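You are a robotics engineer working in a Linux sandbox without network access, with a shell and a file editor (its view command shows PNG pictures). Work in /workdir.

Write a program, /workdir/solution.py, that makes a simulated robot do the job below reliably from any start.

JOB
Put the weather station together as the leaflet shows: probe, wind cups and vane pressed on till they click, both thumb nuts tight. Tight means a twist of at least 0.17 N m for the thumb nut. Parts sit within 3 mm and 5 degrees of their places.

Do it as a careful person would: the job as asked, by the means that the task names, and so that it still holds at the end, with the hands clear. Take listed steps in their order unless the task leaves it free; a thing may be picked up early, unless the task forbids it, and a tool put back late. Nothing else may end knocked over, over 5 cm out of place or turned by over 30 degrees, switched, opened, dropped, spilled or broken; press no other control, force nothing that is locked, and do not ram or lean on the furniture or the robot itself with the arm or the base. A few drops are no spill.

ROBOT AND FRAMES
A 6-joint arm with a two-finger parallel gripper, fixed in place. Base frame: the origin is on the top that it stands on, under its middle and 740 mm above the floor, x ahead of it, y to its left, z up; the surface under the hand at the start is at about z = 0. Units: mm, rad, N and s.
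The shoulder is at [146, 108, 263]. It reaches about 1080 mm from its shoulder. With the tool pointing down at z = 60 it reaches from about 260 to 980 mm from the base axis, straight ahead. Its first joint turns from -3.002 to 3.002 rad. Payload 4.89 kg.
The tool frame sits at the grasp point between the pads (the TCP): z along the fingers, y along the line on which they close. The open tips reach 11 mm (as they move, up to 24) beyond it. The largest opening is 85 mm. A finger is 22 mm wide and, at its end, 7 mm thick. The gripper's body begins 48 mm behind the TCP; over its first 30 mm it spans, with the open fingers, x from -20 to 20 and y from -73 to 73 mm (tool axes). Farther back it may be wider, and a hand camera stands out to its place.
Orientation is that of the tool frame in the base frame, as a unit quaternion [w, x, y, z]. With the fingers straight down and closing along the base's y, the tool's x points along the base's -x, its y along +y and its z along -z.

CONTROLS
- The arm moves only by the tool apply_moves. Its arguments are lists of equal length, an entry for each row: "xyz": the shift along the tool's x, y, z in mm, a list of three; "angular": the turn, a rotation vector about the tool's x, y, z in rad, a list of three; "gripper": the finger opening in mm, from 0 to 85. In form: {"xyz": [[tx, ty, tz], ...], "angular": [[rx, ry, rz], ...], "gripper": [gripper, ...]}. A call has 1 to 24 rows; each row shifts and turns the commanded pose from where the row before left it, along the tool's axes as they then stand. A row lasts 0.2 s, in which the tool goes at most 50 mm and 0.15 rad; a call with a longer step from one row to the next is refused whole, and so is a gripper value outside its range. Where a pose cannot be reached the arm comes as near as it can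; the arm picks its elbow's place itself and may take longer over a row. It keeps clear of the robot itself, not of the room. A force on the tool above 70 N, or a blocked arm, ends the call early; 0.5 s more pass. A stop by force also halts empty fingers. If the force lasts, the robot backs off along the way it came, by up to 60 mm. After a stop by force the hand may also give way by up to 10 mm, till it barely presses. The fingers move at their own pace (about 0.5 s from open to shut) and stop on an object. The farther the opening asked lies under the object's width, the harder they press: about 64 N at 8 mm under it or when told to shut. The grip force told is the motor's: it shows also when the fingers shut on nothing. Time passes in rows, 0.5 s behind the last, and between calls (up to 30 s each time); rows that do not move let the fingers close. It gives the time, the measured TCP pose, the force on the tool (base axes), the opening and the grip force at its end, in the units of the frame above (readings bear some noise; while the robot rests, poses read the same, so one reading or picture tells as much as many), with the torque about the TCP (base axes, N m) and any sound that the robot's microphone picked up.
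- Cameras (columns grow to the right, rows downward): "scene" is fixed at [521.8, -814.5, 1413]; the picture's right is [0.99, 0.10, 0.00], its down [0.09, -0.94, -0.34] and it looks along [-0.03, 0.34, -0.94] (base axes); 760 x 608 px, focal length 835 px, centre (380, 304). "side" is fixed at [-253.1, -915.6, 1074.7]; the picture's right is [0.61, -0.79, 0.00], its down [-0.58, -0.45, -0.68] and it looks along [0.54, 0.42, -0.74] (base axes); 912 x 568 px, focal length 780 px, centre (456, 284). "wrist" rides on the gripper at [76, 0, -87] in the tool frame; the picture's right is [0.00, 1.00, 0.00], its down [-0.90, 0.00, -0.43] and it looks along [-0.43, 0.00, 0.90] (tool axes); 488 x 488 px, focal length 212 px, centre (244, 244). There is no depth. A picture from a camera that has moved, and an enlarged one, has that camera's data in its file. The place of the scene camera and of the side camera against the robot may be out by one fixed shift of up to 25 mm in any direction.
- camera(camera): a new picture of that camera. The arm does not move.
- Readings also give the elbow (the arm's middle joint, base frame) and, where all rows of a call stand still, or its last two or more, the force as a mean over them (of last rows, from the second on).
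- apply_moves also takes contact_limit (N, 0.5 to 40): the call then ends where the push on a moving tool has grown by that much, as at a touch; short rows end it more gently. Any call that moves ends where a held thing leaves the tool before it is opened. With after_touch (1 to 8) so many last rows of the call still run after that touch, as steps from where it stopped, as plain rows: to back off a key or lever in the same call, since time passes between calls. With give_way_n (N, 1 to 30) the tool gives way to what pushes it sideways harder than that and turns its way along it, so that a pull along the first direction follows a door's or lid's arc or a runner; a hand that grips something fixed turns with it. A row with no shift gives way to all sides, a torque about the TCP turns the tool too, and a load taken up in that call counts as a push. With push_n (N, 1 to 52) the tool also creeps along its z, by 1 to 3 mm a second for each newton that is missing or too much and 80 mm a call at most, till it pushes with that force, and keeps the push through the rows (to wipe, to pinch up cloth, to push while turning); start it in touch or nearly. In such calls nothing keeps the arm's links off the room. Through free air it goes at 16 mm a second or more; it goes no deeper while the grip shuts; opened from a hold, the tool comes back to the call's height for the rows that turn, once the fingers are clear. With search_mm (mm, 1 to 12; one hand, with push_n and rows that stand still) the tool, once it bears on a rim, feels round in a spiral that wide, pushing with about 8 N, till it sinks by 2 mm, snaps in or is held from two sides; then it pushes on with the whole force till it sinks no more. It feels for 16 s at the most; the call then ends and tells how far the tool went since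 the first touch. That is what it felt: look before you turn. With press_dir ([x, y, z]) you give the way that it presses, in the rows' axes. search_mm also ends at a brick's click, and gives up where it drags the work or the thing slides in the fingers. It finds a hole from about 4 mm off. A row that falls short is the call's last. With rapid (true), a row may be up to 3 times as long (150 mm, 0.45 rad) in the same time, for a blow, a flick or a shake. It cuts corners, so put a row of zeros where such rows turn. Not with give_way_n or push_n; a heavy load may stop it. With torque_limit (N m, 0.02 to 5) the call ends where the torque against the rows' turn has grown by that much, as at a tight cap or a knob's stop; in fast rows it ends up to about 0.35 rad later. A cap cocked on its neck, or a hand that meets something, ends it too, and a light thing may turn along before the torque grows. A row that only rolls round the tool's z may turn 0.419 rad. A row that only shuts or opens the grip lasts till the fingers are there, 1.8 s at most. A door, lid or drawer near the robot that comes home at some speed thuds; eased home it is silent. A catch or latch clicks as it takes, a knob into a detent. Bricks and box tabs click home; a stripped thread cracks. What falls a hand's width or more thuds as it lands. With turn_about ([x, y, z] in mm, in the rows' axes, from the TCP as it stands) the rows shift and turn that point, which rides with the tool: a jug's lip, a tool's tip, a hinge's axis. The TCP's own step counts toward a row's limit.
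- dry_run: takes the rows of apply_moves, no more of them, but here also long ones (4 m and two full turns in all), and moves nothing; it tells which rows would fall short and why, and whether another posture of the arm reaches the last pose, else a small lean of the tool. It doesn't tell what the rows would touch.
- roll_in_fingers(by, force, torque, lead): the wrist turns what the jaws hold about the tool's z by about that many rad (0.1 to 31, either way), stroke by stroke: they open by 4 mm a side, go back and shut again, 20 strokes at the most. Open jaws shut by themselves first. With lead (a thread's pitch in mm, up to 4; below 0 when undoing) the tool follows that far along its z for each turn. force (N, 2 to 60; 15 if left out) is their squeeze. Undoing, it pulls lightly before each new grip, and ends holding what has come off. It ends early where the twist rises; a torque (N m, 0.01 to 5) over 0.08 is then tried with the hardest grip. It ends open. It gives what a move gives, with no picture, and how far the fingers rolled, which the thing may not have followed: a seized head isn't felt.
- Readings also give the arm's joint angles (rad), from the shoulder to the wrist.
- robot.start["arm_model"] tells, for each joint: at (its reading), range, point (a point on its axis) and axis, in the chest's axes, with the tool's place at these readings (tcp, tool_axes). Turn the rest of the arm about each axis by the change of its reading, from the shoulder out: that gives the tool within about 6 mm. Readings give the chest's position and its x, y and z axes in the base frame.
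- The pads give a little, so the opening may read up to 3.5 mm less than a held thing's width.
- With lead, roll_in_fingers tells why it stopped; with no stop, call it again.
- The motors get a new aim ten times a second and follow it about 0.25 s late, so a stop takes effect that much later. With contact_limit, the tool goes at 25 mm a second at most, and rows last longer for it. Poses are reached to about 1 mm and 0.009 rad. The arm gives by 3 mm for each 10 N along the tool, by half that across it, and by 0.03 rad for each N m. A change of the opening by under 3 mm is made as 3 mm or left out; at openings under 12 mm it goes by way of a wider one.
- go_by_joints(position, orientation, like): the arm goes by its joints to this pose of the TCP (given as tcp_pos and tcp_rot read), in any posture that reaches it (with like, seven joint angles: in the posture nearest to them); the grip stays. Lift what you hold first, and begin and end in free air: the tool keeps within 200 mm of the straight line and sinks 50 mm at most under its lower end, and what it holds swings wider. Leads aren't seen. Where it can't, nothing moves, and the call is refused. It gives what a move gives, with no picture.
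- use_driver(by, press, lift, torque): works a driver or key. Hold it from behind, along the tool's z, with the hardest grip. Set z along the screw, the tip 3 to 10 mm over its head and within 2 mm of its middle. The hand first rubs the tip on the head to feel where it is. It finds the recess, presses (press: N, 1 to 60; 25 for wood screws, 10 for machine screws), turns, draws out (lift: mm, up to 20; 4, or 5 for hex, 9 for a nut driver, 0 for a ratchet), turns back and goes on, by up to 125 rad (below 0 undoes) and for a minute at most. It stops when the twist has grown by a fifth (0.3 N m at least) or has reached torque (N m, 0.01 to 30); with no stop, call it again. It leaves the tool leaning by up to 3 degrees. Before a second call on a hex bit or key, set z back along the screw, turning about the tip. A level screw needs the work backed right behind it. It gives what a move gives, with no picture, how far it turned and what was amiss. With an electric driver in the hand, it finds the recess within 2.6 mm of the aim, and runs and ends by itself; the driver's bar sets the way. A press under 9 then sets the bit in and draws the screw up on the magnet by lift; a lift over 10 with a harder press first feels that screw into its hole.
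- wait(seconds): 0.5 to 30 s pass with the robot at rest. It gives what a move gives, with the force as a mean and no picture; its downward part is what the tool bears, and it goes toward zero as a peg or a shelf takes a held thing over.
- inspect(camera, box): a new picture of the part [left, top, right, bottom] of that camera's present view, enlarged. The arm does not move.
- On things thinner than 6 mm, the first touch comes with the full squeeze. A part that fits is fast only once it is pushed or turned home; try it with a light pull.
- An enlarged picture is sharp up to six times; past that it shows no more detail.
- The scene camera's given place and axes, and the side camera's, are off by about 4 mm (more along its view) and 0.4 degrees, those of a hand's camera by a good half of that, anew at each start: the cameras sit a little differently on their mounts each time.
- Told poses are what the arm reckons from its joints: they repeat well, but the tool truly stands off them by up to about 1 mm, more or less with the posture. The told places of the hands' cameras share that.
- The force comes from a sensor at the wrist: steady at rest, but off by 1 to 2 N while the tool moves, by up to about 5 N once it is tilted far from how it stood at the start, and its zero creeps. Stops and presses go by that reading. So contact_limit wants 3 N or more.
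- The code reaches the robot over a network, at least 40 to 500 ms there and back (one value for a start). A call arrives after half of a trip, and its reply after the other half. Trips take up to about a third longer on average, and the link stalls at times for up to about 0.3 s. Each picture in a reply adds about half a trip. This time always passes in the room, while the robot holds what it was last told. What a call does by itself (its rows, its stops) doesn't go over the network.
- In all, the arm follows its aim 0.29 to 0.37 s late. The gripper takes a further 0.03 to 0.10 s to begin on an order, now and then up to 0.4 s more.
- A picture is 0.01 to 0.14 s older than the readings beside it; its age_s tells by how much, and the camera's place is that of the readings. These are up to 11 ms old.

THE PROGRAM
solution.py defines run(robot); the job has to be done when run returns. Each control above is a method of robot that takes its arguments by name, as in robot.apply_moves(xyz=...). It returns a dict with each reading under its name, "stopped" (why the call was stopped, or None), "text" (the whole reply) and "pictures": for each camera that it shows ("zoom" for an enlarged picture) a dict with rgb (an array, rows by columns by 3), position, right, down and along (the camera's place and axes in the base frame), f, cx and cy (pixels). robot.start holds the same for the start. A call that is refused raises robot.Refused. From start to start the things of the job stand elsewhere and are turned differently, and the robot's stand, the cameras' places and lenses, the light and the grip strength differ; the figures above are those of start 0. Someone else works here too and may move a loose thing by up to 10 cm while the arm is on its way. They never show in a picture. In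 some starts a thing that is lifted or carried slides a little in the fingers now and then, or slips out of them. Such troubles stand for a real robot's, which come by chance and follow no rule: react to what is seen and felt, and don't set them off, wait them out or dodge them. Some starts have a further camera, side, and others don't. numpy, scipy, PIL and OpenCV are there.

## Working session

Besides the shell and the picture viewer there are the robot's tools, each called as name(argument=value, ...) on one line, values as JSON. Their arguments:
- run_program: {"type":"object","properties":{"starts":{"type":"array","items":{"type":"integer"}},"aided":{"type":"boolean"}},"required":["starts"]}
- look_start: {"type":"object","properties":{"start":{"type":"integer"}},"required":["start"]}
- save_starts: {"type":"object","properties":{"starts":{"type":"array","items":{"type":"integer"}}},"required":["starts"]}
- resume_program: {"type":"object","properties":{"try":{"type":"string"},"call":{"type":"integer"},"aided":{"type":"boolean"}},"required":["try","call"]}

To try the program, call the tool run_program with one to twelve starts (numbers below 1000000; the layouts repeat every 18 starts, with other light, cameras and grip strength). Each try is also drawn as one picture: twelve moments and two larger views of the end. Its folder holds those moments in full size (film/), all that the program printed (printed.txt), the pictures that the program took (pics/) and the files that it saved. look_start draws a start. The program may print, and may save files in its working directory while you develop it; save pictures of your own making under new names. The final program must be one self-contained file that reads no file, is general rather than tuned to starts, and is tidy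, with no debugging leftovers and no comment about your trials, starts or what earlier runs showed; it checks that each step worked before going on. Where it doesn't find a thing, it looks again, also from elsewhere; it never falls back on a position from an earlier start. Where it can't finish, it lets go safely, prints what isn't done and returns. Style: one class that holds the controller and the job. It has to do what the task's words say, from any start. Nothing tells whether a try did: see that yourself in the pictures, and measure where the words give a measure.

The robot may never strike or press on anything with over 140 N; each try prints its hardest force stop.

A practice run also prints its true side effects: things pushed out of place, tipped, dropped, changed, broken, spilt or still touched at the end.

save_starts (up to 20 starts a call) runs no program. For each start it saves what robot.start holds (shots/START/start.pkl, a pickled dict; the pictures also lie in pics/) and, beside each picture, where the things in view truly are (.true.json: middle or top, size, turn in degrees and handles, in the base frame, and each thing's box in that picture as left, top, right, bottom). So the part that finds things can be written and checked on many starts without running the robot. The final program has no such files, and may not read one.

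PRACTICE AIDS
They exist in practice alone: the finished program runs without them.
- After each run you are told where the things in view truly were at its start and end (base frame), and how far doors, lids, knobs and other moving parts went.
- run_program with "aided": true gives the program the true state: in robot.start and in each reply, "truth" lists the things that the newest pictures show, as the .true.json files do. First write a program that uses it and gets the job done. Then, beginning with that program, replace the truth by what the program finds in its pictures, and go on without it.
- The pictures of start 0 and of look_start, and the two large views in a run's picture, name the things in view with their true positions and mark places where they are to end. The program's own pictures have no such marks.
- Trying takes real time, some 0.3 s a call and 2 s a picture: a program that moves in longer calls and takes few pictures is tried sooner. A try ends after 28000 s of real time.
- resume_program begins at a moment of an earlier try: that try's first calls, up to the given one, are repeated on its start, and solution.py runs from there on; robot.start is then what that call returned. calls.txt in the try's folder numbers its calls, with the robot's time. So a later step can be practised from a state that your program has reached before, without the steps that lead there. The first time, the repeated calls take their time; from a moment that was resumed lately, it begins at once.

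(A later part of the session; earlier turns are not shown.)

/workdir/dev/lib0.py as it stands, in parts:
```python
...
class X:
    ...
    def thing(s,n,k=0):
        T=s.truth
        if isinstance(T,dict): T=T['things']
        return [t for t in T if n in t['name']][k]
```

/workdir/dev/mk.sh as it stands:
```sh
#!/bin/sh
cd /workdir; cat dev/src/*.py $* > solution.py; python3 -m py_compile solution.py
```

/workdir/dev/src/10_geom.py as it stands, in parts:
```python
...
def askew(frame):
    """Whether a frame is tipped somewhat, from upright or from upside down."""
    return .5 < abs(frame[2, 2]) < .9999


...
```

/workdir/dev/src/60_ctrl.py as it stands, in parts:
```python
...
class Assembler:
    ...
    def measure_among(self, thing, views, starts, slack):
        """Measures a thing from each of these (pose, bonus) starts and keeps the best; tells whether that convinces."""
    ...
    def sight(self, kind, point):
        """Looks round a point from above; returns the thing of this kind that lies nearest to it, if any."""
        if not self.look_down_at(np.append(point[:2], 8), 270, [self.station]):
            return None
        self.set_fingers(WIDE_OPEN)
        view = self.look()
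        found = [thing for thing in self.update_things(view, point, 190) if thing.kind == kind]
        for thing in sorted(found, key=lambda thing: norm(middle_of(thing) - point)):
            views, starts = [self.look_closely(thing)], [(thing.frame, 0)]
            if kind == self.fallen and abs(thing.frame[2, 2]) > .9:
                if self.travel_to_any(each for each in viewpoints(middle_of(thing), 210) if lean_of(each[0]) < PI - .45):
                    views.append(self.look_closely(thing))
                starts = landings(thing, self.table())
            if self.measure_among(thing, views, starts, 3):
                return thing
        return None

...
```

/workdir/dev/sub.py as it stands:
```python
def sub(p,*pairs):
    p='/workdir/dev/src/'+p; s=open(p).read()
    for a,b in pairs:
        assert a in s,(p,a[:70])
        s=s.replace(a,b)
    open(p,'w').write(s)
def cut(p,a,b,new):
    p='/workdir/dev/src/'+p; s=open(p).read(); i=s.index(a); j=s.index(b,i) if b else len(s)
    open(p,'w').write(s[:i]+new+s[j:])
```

```bash
cd /workdir; cat dev/src/10_geom.py dev/src/20_parts.py
```

```text
"""Assembles the weather station: probe, louver plates, lid, thumb nuts, funnel, cups and vane.

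Parts are found by colour and outline, measured by fitting their edges in enlarged pictures of
the hand camera, measured again in the fingers, and set in place by touch.
Lengths are in mm, angles in rad, forces in N; poses are 4 x 4 matrices.
"""
from contextlib import suppress
from functools import lru_cache
from itertools import islice, product
from types import SimpleNamespace

import cv2
import numpy as np
from scipy.spatial.distance import cdist
from scipy.spatial.transform import Rotation

PI = np.pi
X, Y, Z = np.eye(3)
COMPASS = np.array([(np.cos(angle), np.sin(angle), 0) for angle in (np.arange(16) + .5) * PI / 8])


def altered(record, **changes):
    return SimpleNamespace(**{**vars(record), **changes})


# ---------------------------------------------------------------- poses

def pose(at=(0, 0, 0), turn=(0, 0, 0)):
    """The pose with this place and this rotation vector."""
    out = np.eye(4)
    out[:3, :3] = cv2.Rodrigues(np.array(turn, float))[0]
    out[:3, 3] = at
    return out


def spin(axis, angle):
    return pose(turn=axis * angle)


def inverse(frame):
    out = np.eye(4)
    out[:3, :3] = frame[:3, :3].T
    out[:3, 3] = -frame[:3, :3].T @ frame[:3, 3]
    return out


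def carry(frame, points):
    return np.asarray(points, float) @ frame[:3, :3].T + frame[:3, 3]


def turn_of(frame):
    return Rotation.from_matrix(frame[:3, :3]).as_rotvec()


def yaw_of(frame):
    return np.arctan2(frame[1, 0], frame[0, 0])


def lean_of(frame):
    """The angle between a frame's z and the vertical."""
    return np.arccos(np.clip(frame[2, 2], -1, 1))


def askew(frame):
    """Whether a frame is tipped somewhat, from upright or from upside down."""
    return .5 < abs(frame[2, 2]) < .9999


def wrap(angle, period=2 * PI):
    return (angle + period / 2) % period - period / 2


def norm(vector):
    return np.linalg.norm(vector, axis=-1)


def unit(vector):
    return vector / np.maximum(norm(vector), 1e-9)[..., None]


def apart(a, b):
    return norm(a[:3, 3] - b[:3, 3])


def raised(frame, height):
    return pose(Z * height) @ frame


def backed(tool, distance):
    return tool @ pose(Z * -distance)


def nudged(frame, pivot, values):
    """The frame shifted by values[:3] and turned by values[3:], along and about the axes of `pivot`."""
    return pivot @ pose(values[:3], values[3:6]) @ inverse(pivot) @ frame


def by_pose(function):
    """Wraps a function of a pose so that it is worked out only once for each pose."""
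    known = {}

    def lookup(frame):
        key = (frame.round(2) + 0.).tobytes()
        if key not in known:
            known[key] = function(frame)
        return known[key]

    return lookup


def between(a, b, share):
    out = a @ pose(turn=share * turn_of(inverse(a) @ b))
    out[:3, 3] = a[:3, 3] + share * (b[:3, 3] - a[:3, 3])
    return out


# ---------------------------------------------------------------- shapes

def solid(z, r, colour=None, half=(0, 0), at=(0, 0, 0), turn=(0, 0, 0), low=None, top=None, side=None):
    """A cone, cylinder or rounded box: the rectangle `half`, widened by r, between the heights z.

    low, top and side mark its lower rim, upper rim and flanks as edges to be looked for:
    -1 darker inside than outside, 1 lighter inside, 0 any change of colour.
    """
    z, r, frame = np.broadcast_to(z, 2).astype(float), np.broadcast_to(r, 2).astype(float), pose(at, turn)
    return SimpleNamespace(z=z, r=r, colour=colour, half=np.array(half, float), frame=frame, low=low, top=top, side=side,
                           middle=carry(frame, Z * z.mean()), size=np.hypot(norm(half) + r.max(), np.ptp(z) / 2))


def bar(start, end, r, **looks):
    """A solid that runs from one point to another."""
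    way = np.subtract(end, start, dtype=float)
    turn = unit(np.cross(Z, way)) * np.arccos(way[2] / norm(way))
    return solid((0, norm(way)), r, at=start, turn=turn, **looks)


def rim(body, end, count=48):
    """Points, tangents and outward directions round one end of a solid, in the solid's frame."""
    angle = (np.arange(count) + .5) * 2 * PI / count
    out = np.c_[np.cos(angle), np.sin(angle), 0 * angle]
    corner = np.r_[body.half, 0]
    points = np.sign(out) * corner + body.r[end] * out
    if body.half.any():
        share = np.linspace(-.95, .95, count // 3)[:, None]
        points, out = [points[1::3]], [out[1::3]]
        for way, along in ((X, Y), (-X, Y), (Y, X), (-Y, X)):
            points.append(way * (corner + body.r[end]) + share * along * corner)
            out.append(way + 0 * share)
        points, out = np.vstack(points), np.vstack(out)
    return points + Z * body.z[end], np.cross(Z, out), out


def flanks(body, eye):
    """Points, tangents and outward directions on the two outlines of a cone seen from the eye."""
    slope = (body.r[1] - body.r[0]) / (body.z[1] - body.z[0])
    radius = body.r[0] + slope * (eye[2] - body.z[0])
    spread = np.arccos(np.clip(radius / max(norm(eye[:2]), 1e-6), -1, 1))
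    share = np.tile(np.linspace(.08, .92, 10), 2)[:, None]
    angle = np.arctan2(eye[1], eye[0]) + np.repeat([spread, -spread], 10)
    out = np.c_[np.cos(angle), np.sin(angle), 0 * angle]
    points = out * (body.r[0] + share * np.ptp(body.z) * slope) + Z * (body.z[0] + share * np.ptp(body.z))
    return points, unit(Z + slope * out), out


def corners(body):
    """Points whose convex hull is the solid."""
    ends = [np.sign(COMPASS) * np.append(body.half, 0) + r * COMPASS + Z * z for z, r in zip(body.z, body.r)]
    return carry(body.frame, np.vstack(ends))


def depth_in(body, points):
    """Roughly how far points lie inside a solid; below zero they are outside."""
    local = carry(inverse(body.frame), points)
    over = np.abs(local[..., :2]) - body.half
    across = norm(np.maximum(over, 0)) + np.minimum(over.max(-1), 0) - np.interp(local[..., 2], body.z, body.r)
    along = np.maximum(body.z[0] - local[..., 2], local[..., 2] - body.z[1])
    return -np.hypot(np.maximum(across, 0), np.maximum(along, 0)) - np.minimum(np.maximum(across, along), 0)


def placed(frame, solids):
    return [altered(body, frame=frame @ body.frame, middle=carry(frame, body.middle)) for body in solids]


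def grown(solids, margin):
    return [altered(body, z=body.z + (-margin, margin), r=body.r + margin, size=body.size + 2 * margin) for body in solids]


def edges_of(solids, eye):
    """The marked edges as rows of point, tangent, outward direction and tone."""
    rows = []
    for body in solids:
        found = [(rim(body, end), tone) for end, tone in enumerate((body.low, body.top)) if tone is not None]
        if body.side is not None:
            found.append((flanks(body, carry(inverse(body.frame), eye)), body.side))
        turn = body.frame[:3, :3].T
        rows += [np.c_[carry(body.frame, p), t @ turn, o @ turn, np.full(len(p), tone)] for (p, t, o), tone in found]
    return np.vstack(rows)


def in_sight(points, eye, solids, margin=0.):
    """Which points no solid hides from the eye."""
    steps = np.r_[.6, 1.2, 2, 3, np.arange(4.5, 40, 2), np.arange(40, 130, 4)]
    toward = unit(eye - points)
    rays = points[:, None] + toward[:, None] * steps[:, None]
    seen = np.ones(len(points), bool)
    for body in solids:
        if np.ptp(body.z) > 0:
            near = seen & (norm(np.cross(body.middle - points, toward)) < body.size + margin)
            if near.any():
                seen[near] = depth_in(body, rays[near]).max(1) < .05 - margin
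    return seen


# ---------------------------------------------------------------- the parts
# Each has its origin in the middle of its underside and z upward as it is fitted.
# The station's origin lies on the table under the probe's socket, with x toward the vane's post.

ROD_Y, ROD_TOP, DECK, PLATE_HEIGHT, POST_TOP, PIN_TOP = 32, 131.5, 56, 16, 95, 107
SPEED_X, RAIN_X, VANE_X, BEAM_WIDTH = -110, 85, 195, 43.8


def station_shape():
    shape = [solid((0, 10), 2, "dark", (127, 48), (42.5, 0, 0)),
             solid((29, 50), 3, "white", (174.4, 18.9), (42.5, 0, 0), low=0, top=1),
             solid((50, DECK), 6.4, "white", (12.65, 35.6), top=1),
             solid((DECK, 66), 8.9, "dark", low=-1, top=-1, side=-1),
             solid((50, 63.9), 29.1, "white", at=X * RAIN_X, top=0),
             solid((63.9, 74), 24.5, "white", at=X * RAIN_X),
             solid((74, 76), (24.5, 22.5), "white", at=X * RAIN_X),
             solid(76, 11.9, "dark", at=X * RAIN_X, top=-1)]
    for y in (-ROD_Y, ROD_Y):
        shape += [solid((DECK, ROD_TOP - 1), 2.95, at=Y * y, side=0),
                  solid((ROD_TOP - 1, ROD_TOP), (2.95, 2), at=Y * y, top=0)]
    for x, radius in ((SPEED_X, 3), (VANE_X, 4.5)):
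        shape += [solid((50, POST_TOP), (14, 10.05), "white", at=X * x, top=0, side=0),
                  solid((POST_TOP, PIN_TOP - 1), radius, at=X * x, side=0),
                  solid((PIN_TOP - 1, PIN_TOP), (radius, radius - 1.05), at=X * x, top=0)]
    return shape


def plate_shape(*middle):
    return [solid((0, 9), 14.8, "white", (12.25, 35.25), low=1, top=1),
            solid((9, PLATE_HEIGHT), (14.8, 6.8), "white", (12.25, 35.25)), *middle,
            *(solid(PLATE_HEIGHT, 3.6, at=Y * y, top=-1) for y in (-ROD_Y, ROD_Y))]


def hub_shape(colour):
    return [solid((0, 12.4), 14.95, colour, low=0, top=0, side=0), solid((12.4, 47), 11, colour, side=0),
            solid((47, 50), (11, 8), colour, top=0, side=0)]


def wheel_shape():
    steps = np.radians([0, 22.5, 45, 67.5, 89])
    arm = [solid(16.9 * np.sin(pair), 16.9 * np.cos(pair), "black", at=(50, 2, 19), turn=X * PI / 2,
                 low=0 if pair[0] == 0 else None, side=0) for pair in zip(steps, steps[1:])]
    arm.append(solid((16, 22), 0, "black", (12, 2), X * 22))
    return hub_shape("black") + [body for k in range(3) for body in placed(spin(Z, k * 2 * PI / 3), arm)]


def vane_shape():
    boom = [solid((-44, 32), 0, "red", (3, 3)), solid((-60, -44), 5.45, top=0, side=0), solid((-74.5, -60), (.3, 5.45), side=0)]
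    fin = [solid((-1, 1), 0, "red", (4.3, (high - low) / 2), (x, 0, (high + low) / 2), X * PI / 2)
           for x, low, high in ((35, 17.4, 27.6), (43.5, 13.8, 33), (52, 10.2, 38.4), (60.5, 7, 43), (69, 6.6, 43.4))]
    rim_line = [(x, 0, z) for x, z in ((32, 19.2), (60.2, 7), (72.9, 7), (72.9, 43), (60.3, 43), (32, 25.1))]
    fin += [bar(start, end, 1, colour="red", side=0) for start, end in zip(rim_line, rim_line[1:])]
    return hub_shape("red") + placed(pose(Z * 22, Y * PI / 2), boom) + fin


def part(shape, colour, rests, period, falls=(), **grip):
    """`rests` are the poses in which it lies on the table, `falls` further ones in which it may land.

    It looks the same after a turn by `period`.
    The fingers take it where it is `width` thick, at the height `pinch`, with their tips `bite` beyond.
    """
    hulls = np.array([corners(body) for body in shape])
    points = np.vstack([carry(body.frame, rim(body, end, 18)[0]) for body in shape for end in (0, 1)])
    points = points[np.unique((points / 5).round(), axis=0, return_index=True)[1]]
    middle = (hulls.min((0, 1)) + hulls.max((0, 1))) / 2 * (1 if period == 2 * PI else Z)
    return SimpleNamespace(shape=shape, colour=colour, rests=rests, falls=list(falls), period=period, hulls=hulls,
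                           points=points, middle=middle, radius=norm(hulls - middle).max(), top=hulls[..., 2].max(), **grip)


def on_side(radius):
    return pose(Z * radius, X * PI / 2)


def overturned(height):
    return pose(Z * height, X * PI)


UPRIGHT = [np.eye(4)]
BOARD = pose((0, -20, 132), X * 1.05)
PARTS = {
    "station": part(station_shape(), "white", UPRIGHT, 2 * PI),
    "leaflet": part(placed(BOARD, [solid((-3, 0), 0, "paper", (211, 152), top=0)]) + [solid((0, 2), 0, None, (208, 92))],
                    "paper", UPRIGHT, 2 * PI),
    "holder": part([solid((0, 9), 2, "orange", (26.5, 26.5)), solid((9, 23), 12, "orange", top=0, side=0),
                    solid(23, 5.25, top=-1)], "orange", UPRIGHT, PI / 2),
    "probe": part([solid((0, 1.4), (3.1, 4.3), low=0, side=0), solid((1.4, 9), 4.3, side=0),
                   solid((9, 29), 7.5, "orange", low=0, top=0, side=0), solid((29, 43), 7, "steel", side=0),
                   solid((43, 46), (7, 5), "steel", top=0, side=0)],
                  "orange", [on_side(7.5)], 0, width=15, pinch=23, bite=11),
    "plate": part(plate_shape(solid(PLATE_HEIGHT, 0, "collar", (16, 17)), solid(PLATE_HEIGHT, 12.1, "bore", top=-1)),
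                  "white", UPRIGHT, PI, [overturned(16)], width=54, pinch=7, bite=5.5),
    "lid": part(plate_shape(solid((PLATE_HEIGHT, 17.1), 0, "cell", (15.95, 16.95), top=-1)), "white", UPRIGHT, PI,
                [overturned(17.1)], width=54, pinch=7, bite=5.5),
    "nut": part([solid((0, 4), 7, "brass"), solid((4, 14), 12.3, "brass", low=0, top=0, side=0), solid(14, 3.3, top=0)],
                "brass", UPRIGHT, 0, [on_side(12.3), overturned(14)], width=24.6, pinch=9, bite=5.5),
    "funnel": part([solid((0, 60), 28.95, "black", low=0, top=0, side=0), solid(60, 24.9, "black", top=0)],
                   "black", UPRIGHT, 0, [on_side(29)], width=58, pinch=46, bite=14),
    "wheel": part(wheel_shape(), "black", UPRIGHT, 2 * PI / 3, width=22, pinch=40, bite=11),
    "vane": part(vane_shape(), "red", [pose(Z * 16.8, X * 1.698) @ spin(Z, turn) for turn in (-.145, PI + .145)],
                 2 * PI, UPRIGHT, width=22, pinch=43, bite=10),
}


def step(name, kind, at, entry, rest=0., fastening=None):
    """A part's seat on the station. It first meets the station at the height `entry`, and when merely
    set on it rests `rest` above its seat, to be fastened there by a "click" or a "thread"."""
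    return SimpleNamespace(name=name, kind=kind, seat=pose(at), rise=entry - at[2], rest=rest, fastening=fastening)


STEPS = [step("probe", "probe", (0, 0, 57), 66, 5, "click"),
         *(step(f"louver plate {k + 1}", "plate", (0, 0, DECK + k * PLATE_HEIGHT), ROD_TOP) for k in range(3)),
         step("solar lid", "lid", (0, 0, DECK + 3 * PLATE_HEIGHT), ROD_TOP),
         *(step(f"thumb nut {k + 1}", "nut", (0, y, DECK + 4 * PLATE_HEIGHT), ROD_TOP, 5.7, "thread")
           for k, y in enumerate((-ROD_Y, ROD_Y))),
         step("rain funnel", "funnel", (RAIN_X, 0, 64), 76),
         step("wind cups", "wheel", (SPEED_X, 0, POST_TOP), PIN_TOP, 1.6, "click"),
         step("wind vane", "vane", (VANE_X, 0, POST_TOP), PIN_TOP, 1.6, "click")]


def thing_at(kind, frame, score=1.):
    return SimpleNamespace(kind=kind, frame=frame, score=score)


def middle_of(thing):
    return carry(thing.frame, PARTS[thing.kind].middle)


def dots(thing):
    """Points all over a thing, as balls of no size."""
    points = carry(thing.frame, PARTS[thing.kind].points)
    return np.c_[points, np.zeros(len(points))]


def shape_of(*things):
    return [body for thing in things for body in placed(thing.frame, PARTS[thing.kind].shape)]
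```

```bash
cd /workdir; cat dev/src/50_plan.py dev/hooks.py dev/e6.py dev/drop.py; cat dev/sm.py
```

```text
# ---------------------------------------------------------------- ways of taking and viewing things

def grasps(thing, table, firm):
    """The tool poses from which the fingers can take a thing where it lies, with a cost for each.

    The pads reach past the axis of a lying thing; for a firm grasp they reach well past it.
    """
    model, lying = PARTS[thing.kind], lean_of(thing.frame) > 1
    sides, degrees = np.arange(24) * PI / 12, [0, 6, 12, 18, 25, 32]
    if lean_of(thing.frame) > 2:
        sides, degrees = sides[::2], [125, 132, 139, 146, 156, 168, 180]
    elif lying:
        sides, degrees = np.arange(48) * PI / 24, [30, 37, 44, 51, 58, 75, 90, 105, 125, 135]
    if model.period == PI:
        sides = (PI / 2, -PI / 2)
    tips = [(x, y * (model.width / 2 + 12), tip_reach(model.width)) for x in (-11, 11) for y in (-1, 1)]
    for side, lean in product(sides, np.unique(wrap(np.radians([*degrees, *np.negative(degrees)])).round(4))):
        tool = thing.frame @ pose(Z * model.pinch, Z * side) @ spin(Y, lean) @ DOWN
        tool = backed(tool, tip_reach(model.width) - model.bite)
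        slant, roll = PI - lean_of(tool), abs(tool[2, 1])
        if slant > 1 or roll > .52:
            continue
        up = unit(Z - tool[2, 1] * tool[:3, 1])
        tool = pose(up * max(0, table + 1.2 - carry(tool, tips)[:, 2].min()) / up[2]) @ tool
        depth = ((carry(thing.frame, Z * model.pinch) - carry(tool, tips)) @ up).max()
        if lying and depth > (3.5 if firm else 1):
            yield tool, 2 * roll + slant ** 2 + max(0, 6 - depth) / 2
        elif not lying and carry(inverse(thing.frame) @ tool, tips)[:, 2].min() < model.pinch + 5:
            yield tool, 2 * roll + 6 * slant ** 2


def landings(thing, table):
    """The poses, with a bonus for the likelier, in which a fallen thing may lie: either way up, level or propped up."""
    model, starts = PARTS[thing.kind], []
    flips = [np.eye(4)] + [overturned(model.top) for fall in model.falls if lean_of(fall) > 3]
    for flip, lean in product(flips, (0 * X, X * .12, X * -.12, X * .25, X * -.25, Y * .25, Y * -.25, Y * .5, Y * -.5)):
        frame = thing.frame @ flip @ pose(turn=lean)
        if lean.any():
            frame = raised(frame, table - carry(frame, model.hulls)[..., 2].min())
        starts.append((frame, .05 * frame[2, 2] - .12 * lean.any()))
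    return starts


def fingertip_poses(point):
    """Tool poses in which the lowest edge of the shut fingers touches a point, with a cost for each."""
    outward = unit((point - SHOULDER) * (1, 1, 0))
    for lean, quarter in product(np.arange(-4, 5) * .2, range(4)):
        facing = spin(np.cross(outward, Z), lean) @ spin(Z, np.arctan2(outward[1], outward[0]) + quarter * PI / 2) @ DOWN
        tips = carry(facing, list(product((-11, 11), (-7, 7), [tip_reach(0)])))
        yield pose(point - tips[tips[:, 2] < tips[:, 2].min() + .1].mean(0)) @ facing, 3 * abs(lean)


def facing_point(facing, target, distance):
    """The tool pose, turned as `facing`, whose camera sees the target from this distance, clear of the fingers."""
    return pose(target - carry(facing @ CAMERA, unit(np.array([0, -.32, 1])) * distance)) @ facing


def viewpoints(target, distance):
    """Tool poses from which the hand camera looks down at a point, with a cost for each."""
    across = np.cross(unit((target - SHOULDER) * (1, 1, 0)), Z)
    for lean in [across * angle for angle in (0, .25, -.25, .5, -.5, .75)] + [*COMPASS * .8]:
        for yaw in np.arange(12) * PI / 6:
            yield facing_point(pose(turn=lean) @ spin(Z, yaw) @ DOWN, target, distance), 4 * norm(lean)


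def lifted(tool, height, outward):
    """The joints for this pose raised to a height and moved outward, or as near to that as the arm reaches."""
    way = unit((tool[:3, 3] - SHOULDER) * (1, 1, 0))
    for shift in (0, -40, 40, -80, 80, -130, 130, -200, -280, -400):
        joints = joints_for(pose(way * (outward + shift) + Z * max(0, height - tool[2, 3])) @ tool)
        if joints is not None and joints[1] > -.38:
            return joints
    return None


def detours(start, goal, load):
    """Lists of stops, as joint angles, on ways from one tool pose to another; those that keep a load low come first."""
    if load and norm((goal - start)[:2, 3]) > 170:
        climb = np.diff([carry(tool @ load.frame, PARTS[load.kind].points)[:, 2].min() for tool in (start, goal)])[0]
        for beside in sorted((pose(way * 130) @ goal for way in COMPASS), key=lambda tool: apart(tool, start))[:6 * (climb > 50)]:
            yield [joints_for(raised(beside, -climb)), joints_for(beside)]
    for outward, height in product((0, 130, -130), (0, 130, 180, 230, 290, 350, 430)):
        yield [lifted(start, height, outward), lifted(goal, height, outward)]


def sweep(stops):
    """Joint angles in small steps along straight lines in joint space, pausing at each stop."""
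    path = [stops[0]]
    for start, end in zip(stops, stops[1:]):
        if np.abs(end - start).max() > .008:
            count = max(np.abs(end - start).max() / .11, apart(links(start)[-1], links(end)[-1]) / 32)
            path += [*np.linspace(start, end, int(count) + 2)[1:], end]
    return path + [stops[-1]]


def strain(joints):
    """A cost for postures near the ends of the arm's reach or of its joints' ranges."""
    if joints is None or abs(joints[4] - PI / 2) > 1.25 or joints[1] < -.38:
        return 99
    return 3 * max(0, .5 - joints[2]) + 8 * max(0, -.05 - joints[1]) + .04 * joints[5] ** 2 + 2 * max(0, abs(joints[5]) - 2.7)


def remoteness(point):
    """A cost for places far from the middle of the arm's reach."""
    return abs(norm((point - SHOULDER)[:2]) - 600) / 100


def aside(leaflet):
    """The way along the leaflet that leads away from the robot."""
    return leaflet.frame[:3, 0] * np.sign(leaflet.frame[:3, 0] @ (leaflet.frame[:3, 3] - SHOULDER))


def crowding(gap):
    """A cost for passing things closely."""
    return 99 if gap < 1.5 else .15 * max(0, 8 - gap) + .6 * max(0, 4 - gap)


# ================= dev hooks
import pickle, time, os
np.set_printoptions(suppress=True)
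_fit=fit_edges; _N=[0]; _LOG=[]
def fit_edges(views,solids,locate,spread,slack):
    v,share=_fit(views,solids,locate,spread,slack)
    import inspect as _i
    who=_i.stack()[1].function
    if _i.stack()[2].function=='measure_among' and len(_i.stack()[2].frame.f_locals['starts'])>1 and who=='measure': return v,share
    for view in views[:4]:
        frame,cam=locate(v,view); w=SimpleNamespace(**{**vars(view),'frame':cam})
        im=view.rgb.copy(); s=visible_edges(w,solids,frame); m=match_edges(w,solids,frame,.5)
        for p,q,wt,sc in zip(s.pixels,m.pixels,m.weight,m.scale):
            ok=wt>.1 and norm(p-q)/sc<max(.3,1/sc)
            cv2.circle(im,tuple((p*8).astype(int)),10,(0,255,0) if ok else (255,0,255),-1,cv2.LINE_AA,3)
        cv2.putText(im,f'{_N[0]} {who} {share:.2f}',(4,16),0,.55,(255,255,0),2)
        cv2.imwrite(f'fit{_N[0]:03d}.jpg',im[...,::-1]); _N[0]+=1
    log(f'  fit{_N[0]-1} {who} {share:.2f}',np.round(v[:3],2),np.round(v[3:6],3),np.round(v[6:],3) if len(v)>6 else '')
    return v,share
def log(*a):
    with open('log.txt','a') as f: print(*a,file=f)
class Spy:
    def __init__(s,r): s._r=r; s.start=r.start; s.Refused=r.Refused; s.n=0; s.last=r.start
    def __getattr__(s,name):
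        f=getattr(s._r,name)
        def g(**k):
            r=f(**k); s.n+=1; s.last=r
            if name not in('camera','inspect'):
                o={a:b for a,b in k.items() if a not in('xyz','angular','gripper')}
                if r.get('stopped') or 'heard' in r or name!='apply_moves':
                    log(f"  #{s.n} t{r.get('t')} {name} {o} z{r.get('tcp_pos')} F{r.get('ft_force')} T{r.get('torque')} w{r.get('gripper_width')} stop={str(r.get('stopped')).replace('the force on the tool changed by as much as was asked','TOUCH').split(';')[0]}",{a:b for a,b in r.items() if a not in KNOWN and not a.startswith('stopped')})
            return r
        return g
KNOWN={'t','tcp_pos','tcp_rot','ft_force','torque','gripper_width','gripper_force','joint angles','elbow',"joints allow a turn about the tool's z of",'stopped','text','pictures','truth','chest position','chest axes'}
def truths(A,kind):
    T=A.robot.last.get('truth') or []
    if isinstance(T,dict): T=T['things']
    return [(t['centre'],t['yaw'],t['tilt']) for t in T if t['name'].split()[-1]==kind]
def keep(A,name):
    A.ncall=A.robot.n; d={k:v for k,v in vars(A).items() if k not in('robot','troubles') and not callable(v)}
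    pickle.dump(d,open(f'state_{name}.pkl','wb')); log('STATE',name,'call',A.robot.n)
def begin(robot):
    if 'scene' in robot.start.get('pictures',{}) and robot.start.get('t',1)==0: return Assembler(Spy(robot)),None
    run_,name=open('/workdir/dev/resume.txt').read().split()
    A=Assembler.__new__(Assembler); vars(A).update(pickle.load(open(f'/workdir/runs/{run_}/state_{name}.pkl','rb'))); A.robot=Spy(robot); A.troubles=(RuntimeError,ValueError,robot.Refused); A.robot.n=A.ncall if hasattr(A,'ncall') else 0
    return A,name

_among=Assembler.measure_among
def measure_among(self,thing,views,starts,slack):
    ok=_among(self,thing,views,starts,slack)
    if len(starts)>1:
        def among(): fit_edges([altered(v,hiders=v.hiders+shape_of(*[b for b in self.built() if apart(b.frame,thing.frame)>4])) for v in views],PARTS[thing.kind].shape,lambda v,seen:(thing.frame,seen.frame),(FIXED,)*3,1)
        among(); log('  among',round(thing.score,2),'lean',np.degrees(lean_of(thing.frame)).round(1))
    return ok
Assembler.measure_among=measure_among


# full job with logging; FAST skips the run-down of the nuts
FAST=True
def _wrap(name):
    f=getattr(Assembler,name)
    def g(self,*a,**k):
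        t0=time.time()
        if name=='fit': keep(self,f's{self.done}')
        log(f'>{name}',*[getattr(x,'name',getattr(x,'kind',x if isinstance(x,str) else '')) for x in a],f'#{self.robot.n}')
        try: r=f(self,*a,**k)
        except Exception as e:
            log(f'!{name}',repr(e)[:200],'tcp',self.tool[:3,3].round(),'F',self.force); raise
        if name=='check_part': log('  seen',(inverse(self.station.frame)@r.frame)[:3,3].round(1),np.degrees(yaw_of(self.fitted[-1].frame)).round(1),*(['lean',np.degrees(lean_of(r.frame)).round(1),[t[2] for t in truths(self,'probe')]] if r.kind=='probe' else []),'fast',self.fitted[-1].fast)
        if name=='find': log('  at',middle_of(r).round(),'r',norm((middle_of(r)-SHOULDER)[:2]).round())
        if name=='pick': log('  width',self.width,'lean',np.degrees(PI-lean_of(self.tool)).round())
        if name=='set_on': log('  height',(inverse(self.station.frame@a[1])@self.held_thing().frame)[:3,3].round(1))
        if name=='feel_top': log('  top',round(r,2))
        if name=='check_leaflet' and self.leaflet: log('  leaflet',self.leaflet.frame[:2,3].round(1),np.degrees(yaw_of(self.leaflet.frame)).round(1))
        if name=='prepare': log('  station',self.station.frame[:3,3].round(1),np.degrees(yaw_of(self.station.frame)).round(2),[(t.kind,middle_of(t)[:2].round().tolist(),round(float(t.score),2)) for t in self.things+[self.leaflet] if t])
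        if name in('fit','prepare'): log(f'  real {time.time()-t0:.0f}')
        return r
    setattr(Assembler,name,g)
for _n in 'prepare fit find pick put_down set_on check_station press check_part press_home feel_top tighten recover survey drag uncover calibrate check_leaflet clear_shoulder slide put_leaflet_back make_way'.split():
    if hasattr(Assembler,_n): _wrap(_n)
def run(robot):
    A,at=begin(robot)
    if FAST:
        for i,s in enumerate(STEPS):
            if s.kind=='nut': STEPS[i]=altered(s,fastening=None,seat=raised(s.seat,s.rest),rest=0,rise=s.rise-s.rest)
    if at: A.prepare=lambda:None
    try: A.work()
    except Exception:
        import traceback; log(traceback.format_exc()[-900:]); print('CRASH')
    if 'truth' in robot.start:
        A.robot.camera(camera='scene'); T=A.robot.last['truth']; T=T['things'] if isinstance(T,dict) else T
        log('TRUTH',[(t['name'].split()[-1],t['tilt']) for t in T if t['tilt']])


# dev: lets the held thing fall at a random moment of its first carry
DROPS=lambda A,rng: rng.random()<.55
_send=Assembler.send; _travel=Assembler.travel; _D={}
def travel(self,goal):
    if self.held and self.done not in _D and apart(self.tool,goal)>100:
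        rng=np.random.default_rng(int(abs(self.station.frame[0,3])*1000)+self.done); _D[self.done]=DROPS(self,rng)
        if _D[self.done]: self._drop=rng.random()
    return _travel(self,goal)
def send(self,*poses,**o):
    u=getattr(self,'_drop',None)
    if u is None or len(poses)<4: return _send(self,*poses,**o)
    self._drop=None
    d=np.cumsum([apart(a,b) for a,b in zip((self.tool,)+poses,poses)]); k=int(np.searchsorted(d,u*d[-1]))
    _send(self,*poses[:k+1]); was=self.opening
    log('DROP',self.held.kind,'u',round(u,2),'at',carry(inverse(self.station.frame),middle_of(self.held_thing())).round())
    self.set_fingers(min(85,PARTS[self.held.kind].width+14)); self.set_fingers(was)
    raise RuntimeError('DROPPED')
Assembler.travel=travel; Assembler.send=send
# summary of logs: python3 dev/sm.py RUN
import sys,glob,re
for d in sorted(glob.glob(f'/workdir/runs/{int(sys.argv[1]):03d}_start*')):
    if len(sys.argv)>2 and d.split('start')[-1] not in sys.argv[2:]: continue
    print('==',d.split('/')[-1]); line=''
    for l in open(d+'/log.txt'):
        w=l.split()
        if not w: continue
        if w[0]=='>fit': print(line); line=w[-2][:6]+w[-1]+':'
        elif w[0][:3]=='fit' and len(w)>2 and w[1]=='among': line+=' f'+w[0][3:]
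        elif w[0][:3]=='fit' and len(w)>2: line+=' '+{'refit':'h','measure':''}.get(w[1],w[1][:3])+w[2].lstrip('0').replace('1.00','1')
        elif w[0] in('>put_down','>uncover','>drag','>recover','>survey','>press_home','>tighten','>calibrate','>make_way'): line+=' '+w[0][1:].upper()
        elif w[0]=='>set_on': line+=' |'
        elif w[0][0]=='!' and w[0] not in('!fit',):
            m='['+re.sub(r'RuntimeError\(.','',' '.join(w[1:]))[:70]+']'
            if not line.endswith(m): line+=' '+m
        elif w[0] in('TRUTH','among','height','top','seen','station','real') or (w[0]=='leaflet' and ' '.join(w)[:30] not in globals().setdefault('S',set())):
            if w[0]=='leaflet': S.add(' '.join(w)[:30])
            line+=' '+re.sub(r'\[ ','[',' '.join(w)).split('[(')[0].replace(' fast True','').replace('height','H').replace('real ','t')
        elif w[0]=='DROP': line+='\n   *'+' '.join(w)
        elif w[0]=='width': line+=f' L{w[-1][:-2]}'
        elif 'heard' in l: line+=' '+re.search(r"'heard': '([^']*)",l).group(1).upper()
        elif w[0].startswith('Traceback') or 'Error' in w[0]: line+=' CRASH '+l.strip()[:100]
    print(line)
```

```bash
cd /workdir; cat > /tmp/e.py <<'E'
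exec(open('/workdir/dev/sub.py').read())
sub('60_ctrl.py',("""            if self.measure_among(thing, views, starts, 3):
                return thing
        return None""","""            if self.measure_among(thing, views, starts, 3) and (thing.score > .5 or not askew(thing.frame)):
                return thing
        return None"""))
E
python3 /tmp/e.py; dev/mk.sh dev/hooks.py dev/e6.py; cat dev/src/40_detect.py | sed -n 1,170p
```

```text
# ---------------------------------------------------------------- finding things by colour and outline

def blank_out(view, spheres, solids):
    """Marks the pixels that these balls and solids cover as showing nothing of use."""
    for ball, pixel in zip(spheres, project(view, spheres[:, :3])):
        depth = (ball[:3] - view.frame[:3, 3]) @ view.frame[:3, 2]
        if depth > ball[3]:
            cv2.circle(view.shown, tuple(pixel.astype(int)), int(ball[3] * view.f / depth), 0, -1)
    for body in solids:
        if carry(inverse(view.frame), corners(body))[:, 2].min() > 30:
            cv2.fillConvexPoly(view.shown, cv2.convexHull(project(view, corners(body)).astype(np.int32)), 0)


def colour_maps(view):
    """Which pixels have each of the parts' colours, judged against the blue table round them."""
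    image = cv2.GaussianBlur(view.rgb.astype(np.float32), (0, 0), .6) + 6
    red, green, blue = cv2.split(image)
    warmth, hue = (red - blue) / (red + blue), (green - blue) / np.maximum(red - blue, 1)
    bare = (warmth < -.16) & (blue > green) & (view.shown > 0)
    if bare.mean() < .01:
        bare = warmth <= np.percentile(warmth, 5)
    bare &= blue > .6 * np.percentile(blue[bare], 60)
    usual = np.median(image[bare], 0)
    for _ in range(3):
        weight = bare.astype(np.float32)
        table = ((cv2.blur(image * weight[..., None], (81, 81)) + .02 * usual)
                 / (cv2.blur(weight, (81, 81))[..., None] + .02))
        redder, greener, light = cv2.split(image / table)
        tint = np.log(redder / light)
        bare = (tint < .14) & (warmth < -.08) & (light > .65) & (view.shown > 0)
    grey = (warmth > -.22) & (warmth < .07) & (tint > .17)
    white = grey & (greener > 1.15)
    black = (light < .52) & (warmth < .1) & (red < .42 * table[..., 2])
    maps = {"shown": view.shown > 0, "table": (tint < .2) & (warmth < -.08) & ~black, "black": black, "white": white,
            "collar": white, "dark": ~white & (light < .9), "bore": ~white & (light < .7),
            "paper": grey & (red > .42 * table[..., 2]),
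            "steel": (warmth < .1) & (tint > .15), "cell": ~white & (warmth < -.08),
            "red": (warmth > .12) & (hue < .17), "orange": (warmth > .06) & (hue > .17) & (hue < .62),
            "brass": (warmth > .045) & (hue > .55) & (hue < 1.6)}
    return {name: mask * view.shown for name, mask in maps.items()}


def overhead(view, maps, centre, radius, pixel):
    """The colour maps as a camera at the same place would see them looking straight down."""
    eye = view.frame[:3, 3]
    size = int(2 * radius / pixel)
    top = SimpleNamespace(frame=pose(eye, X * PI), f=eye[2] / pixel, pixel=pixel,
                          centre=size / 2 + (eye[:2] - centre[:2]) * (1, -1) / pixel)
    ground = back_project(top, np.stack(np.meshgrid(np.arange(size), np.arange(size)), -1), 0)
    source = project(view, ground).astype(np.float32)
    blur = max(.3, .4 * pixel * view.f / norm(eye - centre))
    top.maps = {name: cv2.remap(cv2.GaussianBlur(mask, (0, 0), blur), source, None, cv2.INTER_LINEAR)
                for name, mask in maps.items()}
    return top


def template(top, kind, frame):
    """The regions of each colour that a part covers, and the table round it; with their upper left pixel."""
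    shape = PARTS[kind].shape
    hulls = carry(frame, PARTS[kind].hulls)
    outlines = project(top, hulls)
    ring = int(np.clip(PARTS[kind].radius / 7, 7, 30) / top.pixel)
    low = np.floor(outlines.min((0, 1))).astype(int) - ring - 2
    high = np.ceil(outlines.max((0, 1))).astype(int) + ring + 3
    names = sorted({body.colour for body in shape if body.colour})
    canvas = np.zeros(np.minimum(high - low, 400)[::-1], np.uint8)
    for k in np.argsort(hulls[..., 2].max(1).round(1), kind="stable"):
        label = 2 + names.index(shape[k].colour) if shape[k].colour else 1
        cv2.fillConvexPoly(canvas, cv2.convexHull(((outlines[k] - low) * 16).astype(np.int32)), label, shift=4)
    away = cv2.distanceTransform((canvas == 0).astype(np.uint8), cv2.DIST_L2, 3)
    regions = {name: canvas == 2 + k for k, name in enumerate(names)}
    regions["table"] = (away > 0) & (away <= ring)
    return {name: mask.astype(np.float32) for name, mask in regions.items() if mask.any()}, low


def slide_template(top, kind, frame, reach):
    """The best score of a part shifted by up to `reach` mm on the table, and its pose there."""
    regions, low = template(top, kind, frame)
    colour, span = PARTS[kind].colour, int(reach / top.pixel) + 1
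    if colour not in regions or "table" not in regions:
        return 0., frame
    size = tuple(int(n) + 2 * span for n in regions["table"].shape[::-1])

    def share(name, region):
        window = cv2.warpAffine(top.maps[name], np.c_[np.eye(2), span - low], size)
        return np.clip(cv2.matchTemplate(window, region, cv2.TM_CCORR) / region.sum(), 0, 1)

    ring = regions.pop("table")
    shown = np.maximum(share("shown", ring), .5)
    score = np.minimum(share("table", ring) / shown / .6, 1) * np.maximum(1 - share(colour, ring) / shown, 0) ** 1.5
    for name, region in regions.items():
        shown = share("shown", region)
        agrees = share(name, region) / np.maximum(shown, .6)
        score = score * (agrees * (.85 + .15 * shown) if name == colour else .3 + .7 * agrees)
    row, column = np.unravel_index(score.argmax(), score.shape)
    shift = np.array([column - span, span - row, 0]) * top.pixel
    return score[row, column], pose(shift * (1 - carry(frame, PARTS[kind].middle)[2] / top.frame[2, 3])) @ frame


def seeds(top, kind, count):
    """Places where the part's colour is dense and there is table round it."""
    model = PARTS[kind]
    size = int(model.radius / top.pixel) | 1
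    lure = cv2.GaussianBlur(top.maps[model.colour], (0, 0), size / 2.5)
    lure *= cv2.blur(top.maps["table"], (3 * size, 3 * size)) ** (1 if kind == "leaflet" else 3)
    for _ in range(count):
        _, best, _, spot = cv2.minMaxLoc(lure)
        if best < .012:
            return
        yield back_project(top, spot, carry(model.rests[0], model.middle)[2])
        cv2.circle(lure, spot, size, 0, -1)


def best_pose(top, kind, rests, spot, suits):
    """The score and pose of the best way in which a part can lie near this spot."""
    model = PARTS[kind]

    def turned(frame, angle):
        pivot = pose(carry(frame, model.middle))
        return pivot @ spin(Z, angle) @ inverse(pivot) @ frame

    def best_of(frames, reach):
        return max((slide_template(top, kind, frame, reach) for frame in frames if suits(frame)),
                   key=lambda result: result[0], default=(0, None))

    frames = []
    for rest in rests:
        start = pose((spot - carry(rest, model.middle)) * (1, 1, 0)) @ rest
        period = model.period if abs(rest[2, 2]) > .99 else 2 * PI
        frames += [turned(start, angle) for angle in np.arange(0, max(period, .1), PI / 12)]
    score, frame = best_of(frames, .6 * model.radius)
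    for step in (.09, .03):
        if score > .2 and len(frames) > 1:
            score, frame = best_of([turned(frame, k * step) for k in range(-2, 3)], 2 * step * model.radius)
    return score, frame


def outline(view, thing):
    """The pixels that a thing covers in a view."""
    mask = np.zeros(view.shown.shape, np.uint8)
    for body, points in zip(PARTS[thing.kind].shape, project(view, carry(thing.frame, PARTS[thing.kind].hulls))):
        if body.colour:
            cv2.fillConvexPoly(mask, cv2.convexHull(points.round().astype(np.int32)), 1)
    return mask > 0


def detect(view, kinds, centre, radius, suits=lambda frame: True, fallen=None):
    """The things of these kinds that a view shows within `radius` of a point, best first."""
    maps, tops, found, kept = colour_maps(view), {}, [], []
    for kind in kinds:
        pixel = {"leaflet": 8, "station": 4}.get(kind, 2.5 if PARTS[kind].radius > 40 else 1.5)
        if pixel not in tops:
            tops[pixel] = overhead(view, maps, centre, radius + 50 * pixel, pixel)
        rests = PARTS[kind].rests + PARTS[kind].falls * (kind == fallen)
        for spot in seeds(tops[pixel], kind, 14 if kind == "probe" else 9):
            if norm((spot - centre)[:2]) < radius + PARTS[kind].radius:
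                score, frame = best_pose(tops[pixel], kind, rests, spot, suits)
                if score > .38:
                    found.append(thing_at(kind, frame, score))
    claimed = np.zeros(view.shown.shape, bool)
    for thing in sorted(found, key=lambda thing: -thing.score):
        mask = outline(view, thing)
        if (mask & claimed).sum() < .15 * mask.sum():
            claimed |= mask
            kept.append(thing)
    return [thing for thing in kept if norm((middle_of(thing) - centre)[:2]) < radius]
```

run_program(starts=[172,149,144,145], aided=true)

```text
start 172: the program ran to its end; ended at 803 s after 450 calls; force stops 0; side effects: none; picture: runs/038_start172/film.png
truly, at the start (base frame, mm): weather station base middle [597.0, 160.0, 66.0], turned 45.0 degrees; louver plate middle [463.0, 218.0, 8.0], turned 67.0 degrees; louver plate middle [461.0, -112.0, 8.0], turned 35.0 degrees; louver plate middle [387.0, -275.0, 8.0], turned 123.0 degrees; solar lid middle [298.0, -205.0, 9.0], turned -123.0 degrees; rain funnel middle [659.0, 500.0, 30.0], turned -55.0 degrees; temperature probe middle [231.0, -211.0, 7.0], turned -171.0 degrees; thumb nut middle [673.0, -12.0, 7.0], turned 174.0 degrees; thumb nut middle [761.0, 411.0, 7.0], turned 23.0 degrees; wind cup wheel middle [790.0, 162.0, 25.0], turned 146.0 degrees; wind vane middle [879.0, 546.0, 14.0], turned -58.0 degrees; weather station leaflet middle [280.0, 358.0, 133.0], turned 55.0 degrees
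truly, at the end (base frame, mm): weather station base middle [597.0, 160.0, 66.0], turned 45.0 degrees; louver plate middle [567.0, 130.0, 64.0], turned 45.0 degrees; louver plate middle [567.0, 130.0, 96.0], turned 45.0 degrees; louver plate middle [567.0, 130.0, 80.0], turned -135.0 degrees; solar lid middle [567.0, 130.0, 113.0], turned -135.0 degrees; rain funnel middle [627.0, 190.0, 94.0], turned -100.0 degrees; temperature probe middle [567.0, 130.0, 80.0], turned -32.0 degrees; thumb nut middle [589.0, 107.0, 133.0], turned -139.0 degrees; thumb nut middle [544.0, 152.0, 133.0], turned -46.0 degrees; wind cup wheel middle [476.0, 56.0, 120.0], turned 165.0 degrees; wind vane middle [705.0, 268.0, 120.0], turned 46.0 degrees; weather station leaflet middle [281.0, 358.0, 133.0], turned 55.0 degrees
solar lid: the lid is no longer where it was
thumb nut 2: stopped in row 2: the held thing left the tool; the commanded pose is now the measured one
The weather station is assembled.

start 149: the program ran to its end; ended at 821 s after 544 calls; force stops 0; side effects: none; picture: runs/038_start149/film.png
truly, at the start (base frame, mm): weather station base middle [300.0, -398.0, 66.0], turned 90.0 degrees; louver plate middle [164.0, -668.0, 8.0], turned 147.0 degrees; louver plate middle [414.0, -645.0, 8.0], turned -16.0 degrees; louver plate middle [410.0, -800.0, 8.0], turned -174.0 degrees; solar lid middle [298.0, -815.0, 9.0], turned -85.0 degrees; rain funnel middle [156.0, -335.0, 30.0], turned 26.0 degrees; temperature probe middle [369.0, -925.0, 8.0], turned -65.0 degrees; thumb nut middle [471.0, -492.0, 7.0], turned 178.0 degrees; thumb nut middle [385.0, -321.0, 7.0], turned -115.0 degrees; wind cup wheel middle [467.0, -149.0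, 25.0], turned 41.0 degrees; wind vane middle [330.0, -81.0, 14.0], turned -94.0 degrees
truly, at the end (base frame, mm): weather station base middle [300.0, -398.0, 66.0], turned 90.0 degrees; louver plate middle [300.0, -440.0, 64.0], turned -90.0 degrees; louver plate middle [300.0, -440.0, 80.0], turned -90.0 degrees; louver plate middle [300.0, -441.0, 96.0], turned -90.0 degrees; solar lid middle [300.0, -441.0, 113.0], turned -90.0 degrees; rain funnel middle [300.0, -356.0, 94.0], turned -4.0 degrees; temperature probe middle [300.0, -440.0, 80.0], turned 74.0 degrees; thumb nut middle [268.0, -440.0, 133.0], turned 147.0 degrees; thumb nut middle [332.0, -440.0, 133.0], turned -146.0 degrees; wind cup wheel middle [311.0, -557.0, 120.0], turned -30.0 degrees; wind vane middle [300.0, -245.0, 120.0], turned 90.0 degrees; weather station leaflet middle [-42.0, -435.0, 133.0], turned 79.0 degrees; probe holder middle [260.0, -650.0, 12.0], turned 90.0 degrees
probe: the probe is no longer where it was
louver plate 2: stopped in row 8: the held thing left the tool; the commanded pose is now the measured one
louver plate 2: stopped in row 1: the held thing left the tool; the commanded pose is now the measured one
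wind vane: stopped in row 5: the held thing left the tool; the commanded pose is now the measured one
wind vane: stopped in row 1: the held thing left the tool; the commanded pose is now the measured one
The weather station is assembled.

start 144: the program ran to its end; ended at 904 s after 665 calls; force stops 0; side effects: none; picture: runs/038_start144/film.png
truly, at the start (base frame, mm): weather station base middle [503.0, -250.0, 66.0], turned 0.0 degrees; louver plate middle [368.0, -141.0, 8.0], turned 107.0 degrees; louver plate middle [238.0, -333.0, 8.0], turned 13.0 degrees; louver plate middle [126.0, -351.0, 8.0], turned 126.0 degrees; solar lid middle [338.0, -370.0, 9.0], turned 165.0 degrees; rain funnel middle [812.0, -251.0, 30.0], turned 124.0 degrees; temperature probe middle [96.0, -292.0, 8.0], turned -34.0 degrees; thumb nut middle [481.0, -134.0, 7.0], turned -12.0 degrees; thumb nut middle [575.0, -434.0, 7.0], turned -162.0 degrees; wind cup wheel middle [756.0, -392.0, 25.0], turned 178.0 degrees; wind vane middle [908.0, -117.0, 14.0], turned 15.0 degrees; weather station leaflet middle [553.0, 37.0, 133.0], turned -7.0 degrees
truly, at the end (base frame, mm): weather station base middle [503.0, -250.0, 66.0], turned 0.0 degrees; louver plate middle [368.0, -141.0, 8.0], turned 107.0 degrees; louver plate middle [238.0, -333.0, 8.0], turned 13.0 degrees; louver plate middle [126.0, -351.0, 8.0], turned 126.0 degrees; solar lid middle [338.0, -370.0, 9.0], turned 165.0 degrees; rain funnel middle [812.0, -251.0, 30.0], turned 124.0 degrees; temperature probe middle [426.0, -248.0, 59.0], turned 72.0 degrees; thumb nut middle [481.0, -134.0, 7.0], turned -12.0 degrees; thumb nut middle [575.0, -434.0, 7.0], turned -162.0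 degrees; wind cup wheel middle [756.0, -392.0, 25.0], turned 178.0 degrees; wind vane middle [908.0, -117.0, 14.0], turned 15.0 degrees; probe holder middle [250.0, -210.0, 12.0], turned 0.0 degrees; weather station leaflet middle [553.0, 37.0, 133.0], turned -7.0 degrees
Stopped: the probe could not be fitted. Not done: probe, louver plate 1, louver plate 2, louver plate 3, solar lid, thumb nut 1, thumb nut 2, rain funnel, wind cups, wind vane.

start 145: the program ran to its end; ended at 611 s after 406 calls; force stops 0; side effects: none; picture: runs/038_start145/film.png
truly, at the start (base frame, mm): weather station base middle [476.0, -229.0, 66.0], turned 175.0 degrees; louver plate middle [792.0, -264.0, 8.0], turned -87.0 degrees; louver plate middle [717.0, 28.0, 8.0], turned 122.0 degrees; louver plate middle [851.0, -12.0, 8.0], turned -25.0 degrees; solar lid middle [955.0, 16.0, 9.0], turned 11.0 degrees; rain funnel middle [363.0, -97.0, 30.0], turned -173.0 degrees; temperature probe middle [696.0, -183.0, 8.0], turned 147.0 degrees; thumb nut middle [618.0, 47.0, 7.0], turned 18.0 degrees; thumb nut middle [549.0, -53.0, 7.0], turned -97.0 degrees; wind cup wheel middle [368.0, 21.0, 25.0], turned 87.0 degrees; wind vane middle [184.0, -307.0, 14.0], turned 77.0 degrees
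truly, at the end (base frame, mm): weather station base middle [476.0, -229.0, 66.0], turned 175.0 degrees; louver plate middle [518.0, -233.0, 80.0], turned 175.0 degrees; louver plate middle [519.0, -233.0, 64.0], turned -5.0 degrees; louver plate middle [519.0, -232.0, 96.0], turned 175.0 degrees; solar lid middle [518.0, -233.0, 113.0], turned -5.0 degrees; rain funnel middle [434.0, -225.0, 94.0], turned -149.0 degrees; temperature probe middle [519.0, -233.0, 80.0], turned -174.0 degrees; thumb nut middle [522.0, -201.0, 133.0], turned -47.0 degrees; thumb nut middle [516.0, -264.0, 133.0], turned -160.0 degrees; wind cup wheel middle [636.0, -231.0, 120.0], turned 55.0 degrees; wind vane middle [324.0, -215.0, 120.0], turned 176.0 degrees; weather station leaflet middle [516.0, -421.0, 133.0], turned -177.0 degrees
louver plate 3: stopped in row 1: the held thing left the tool; the commanded pose is now the measured one
The weather station is assembled.
```

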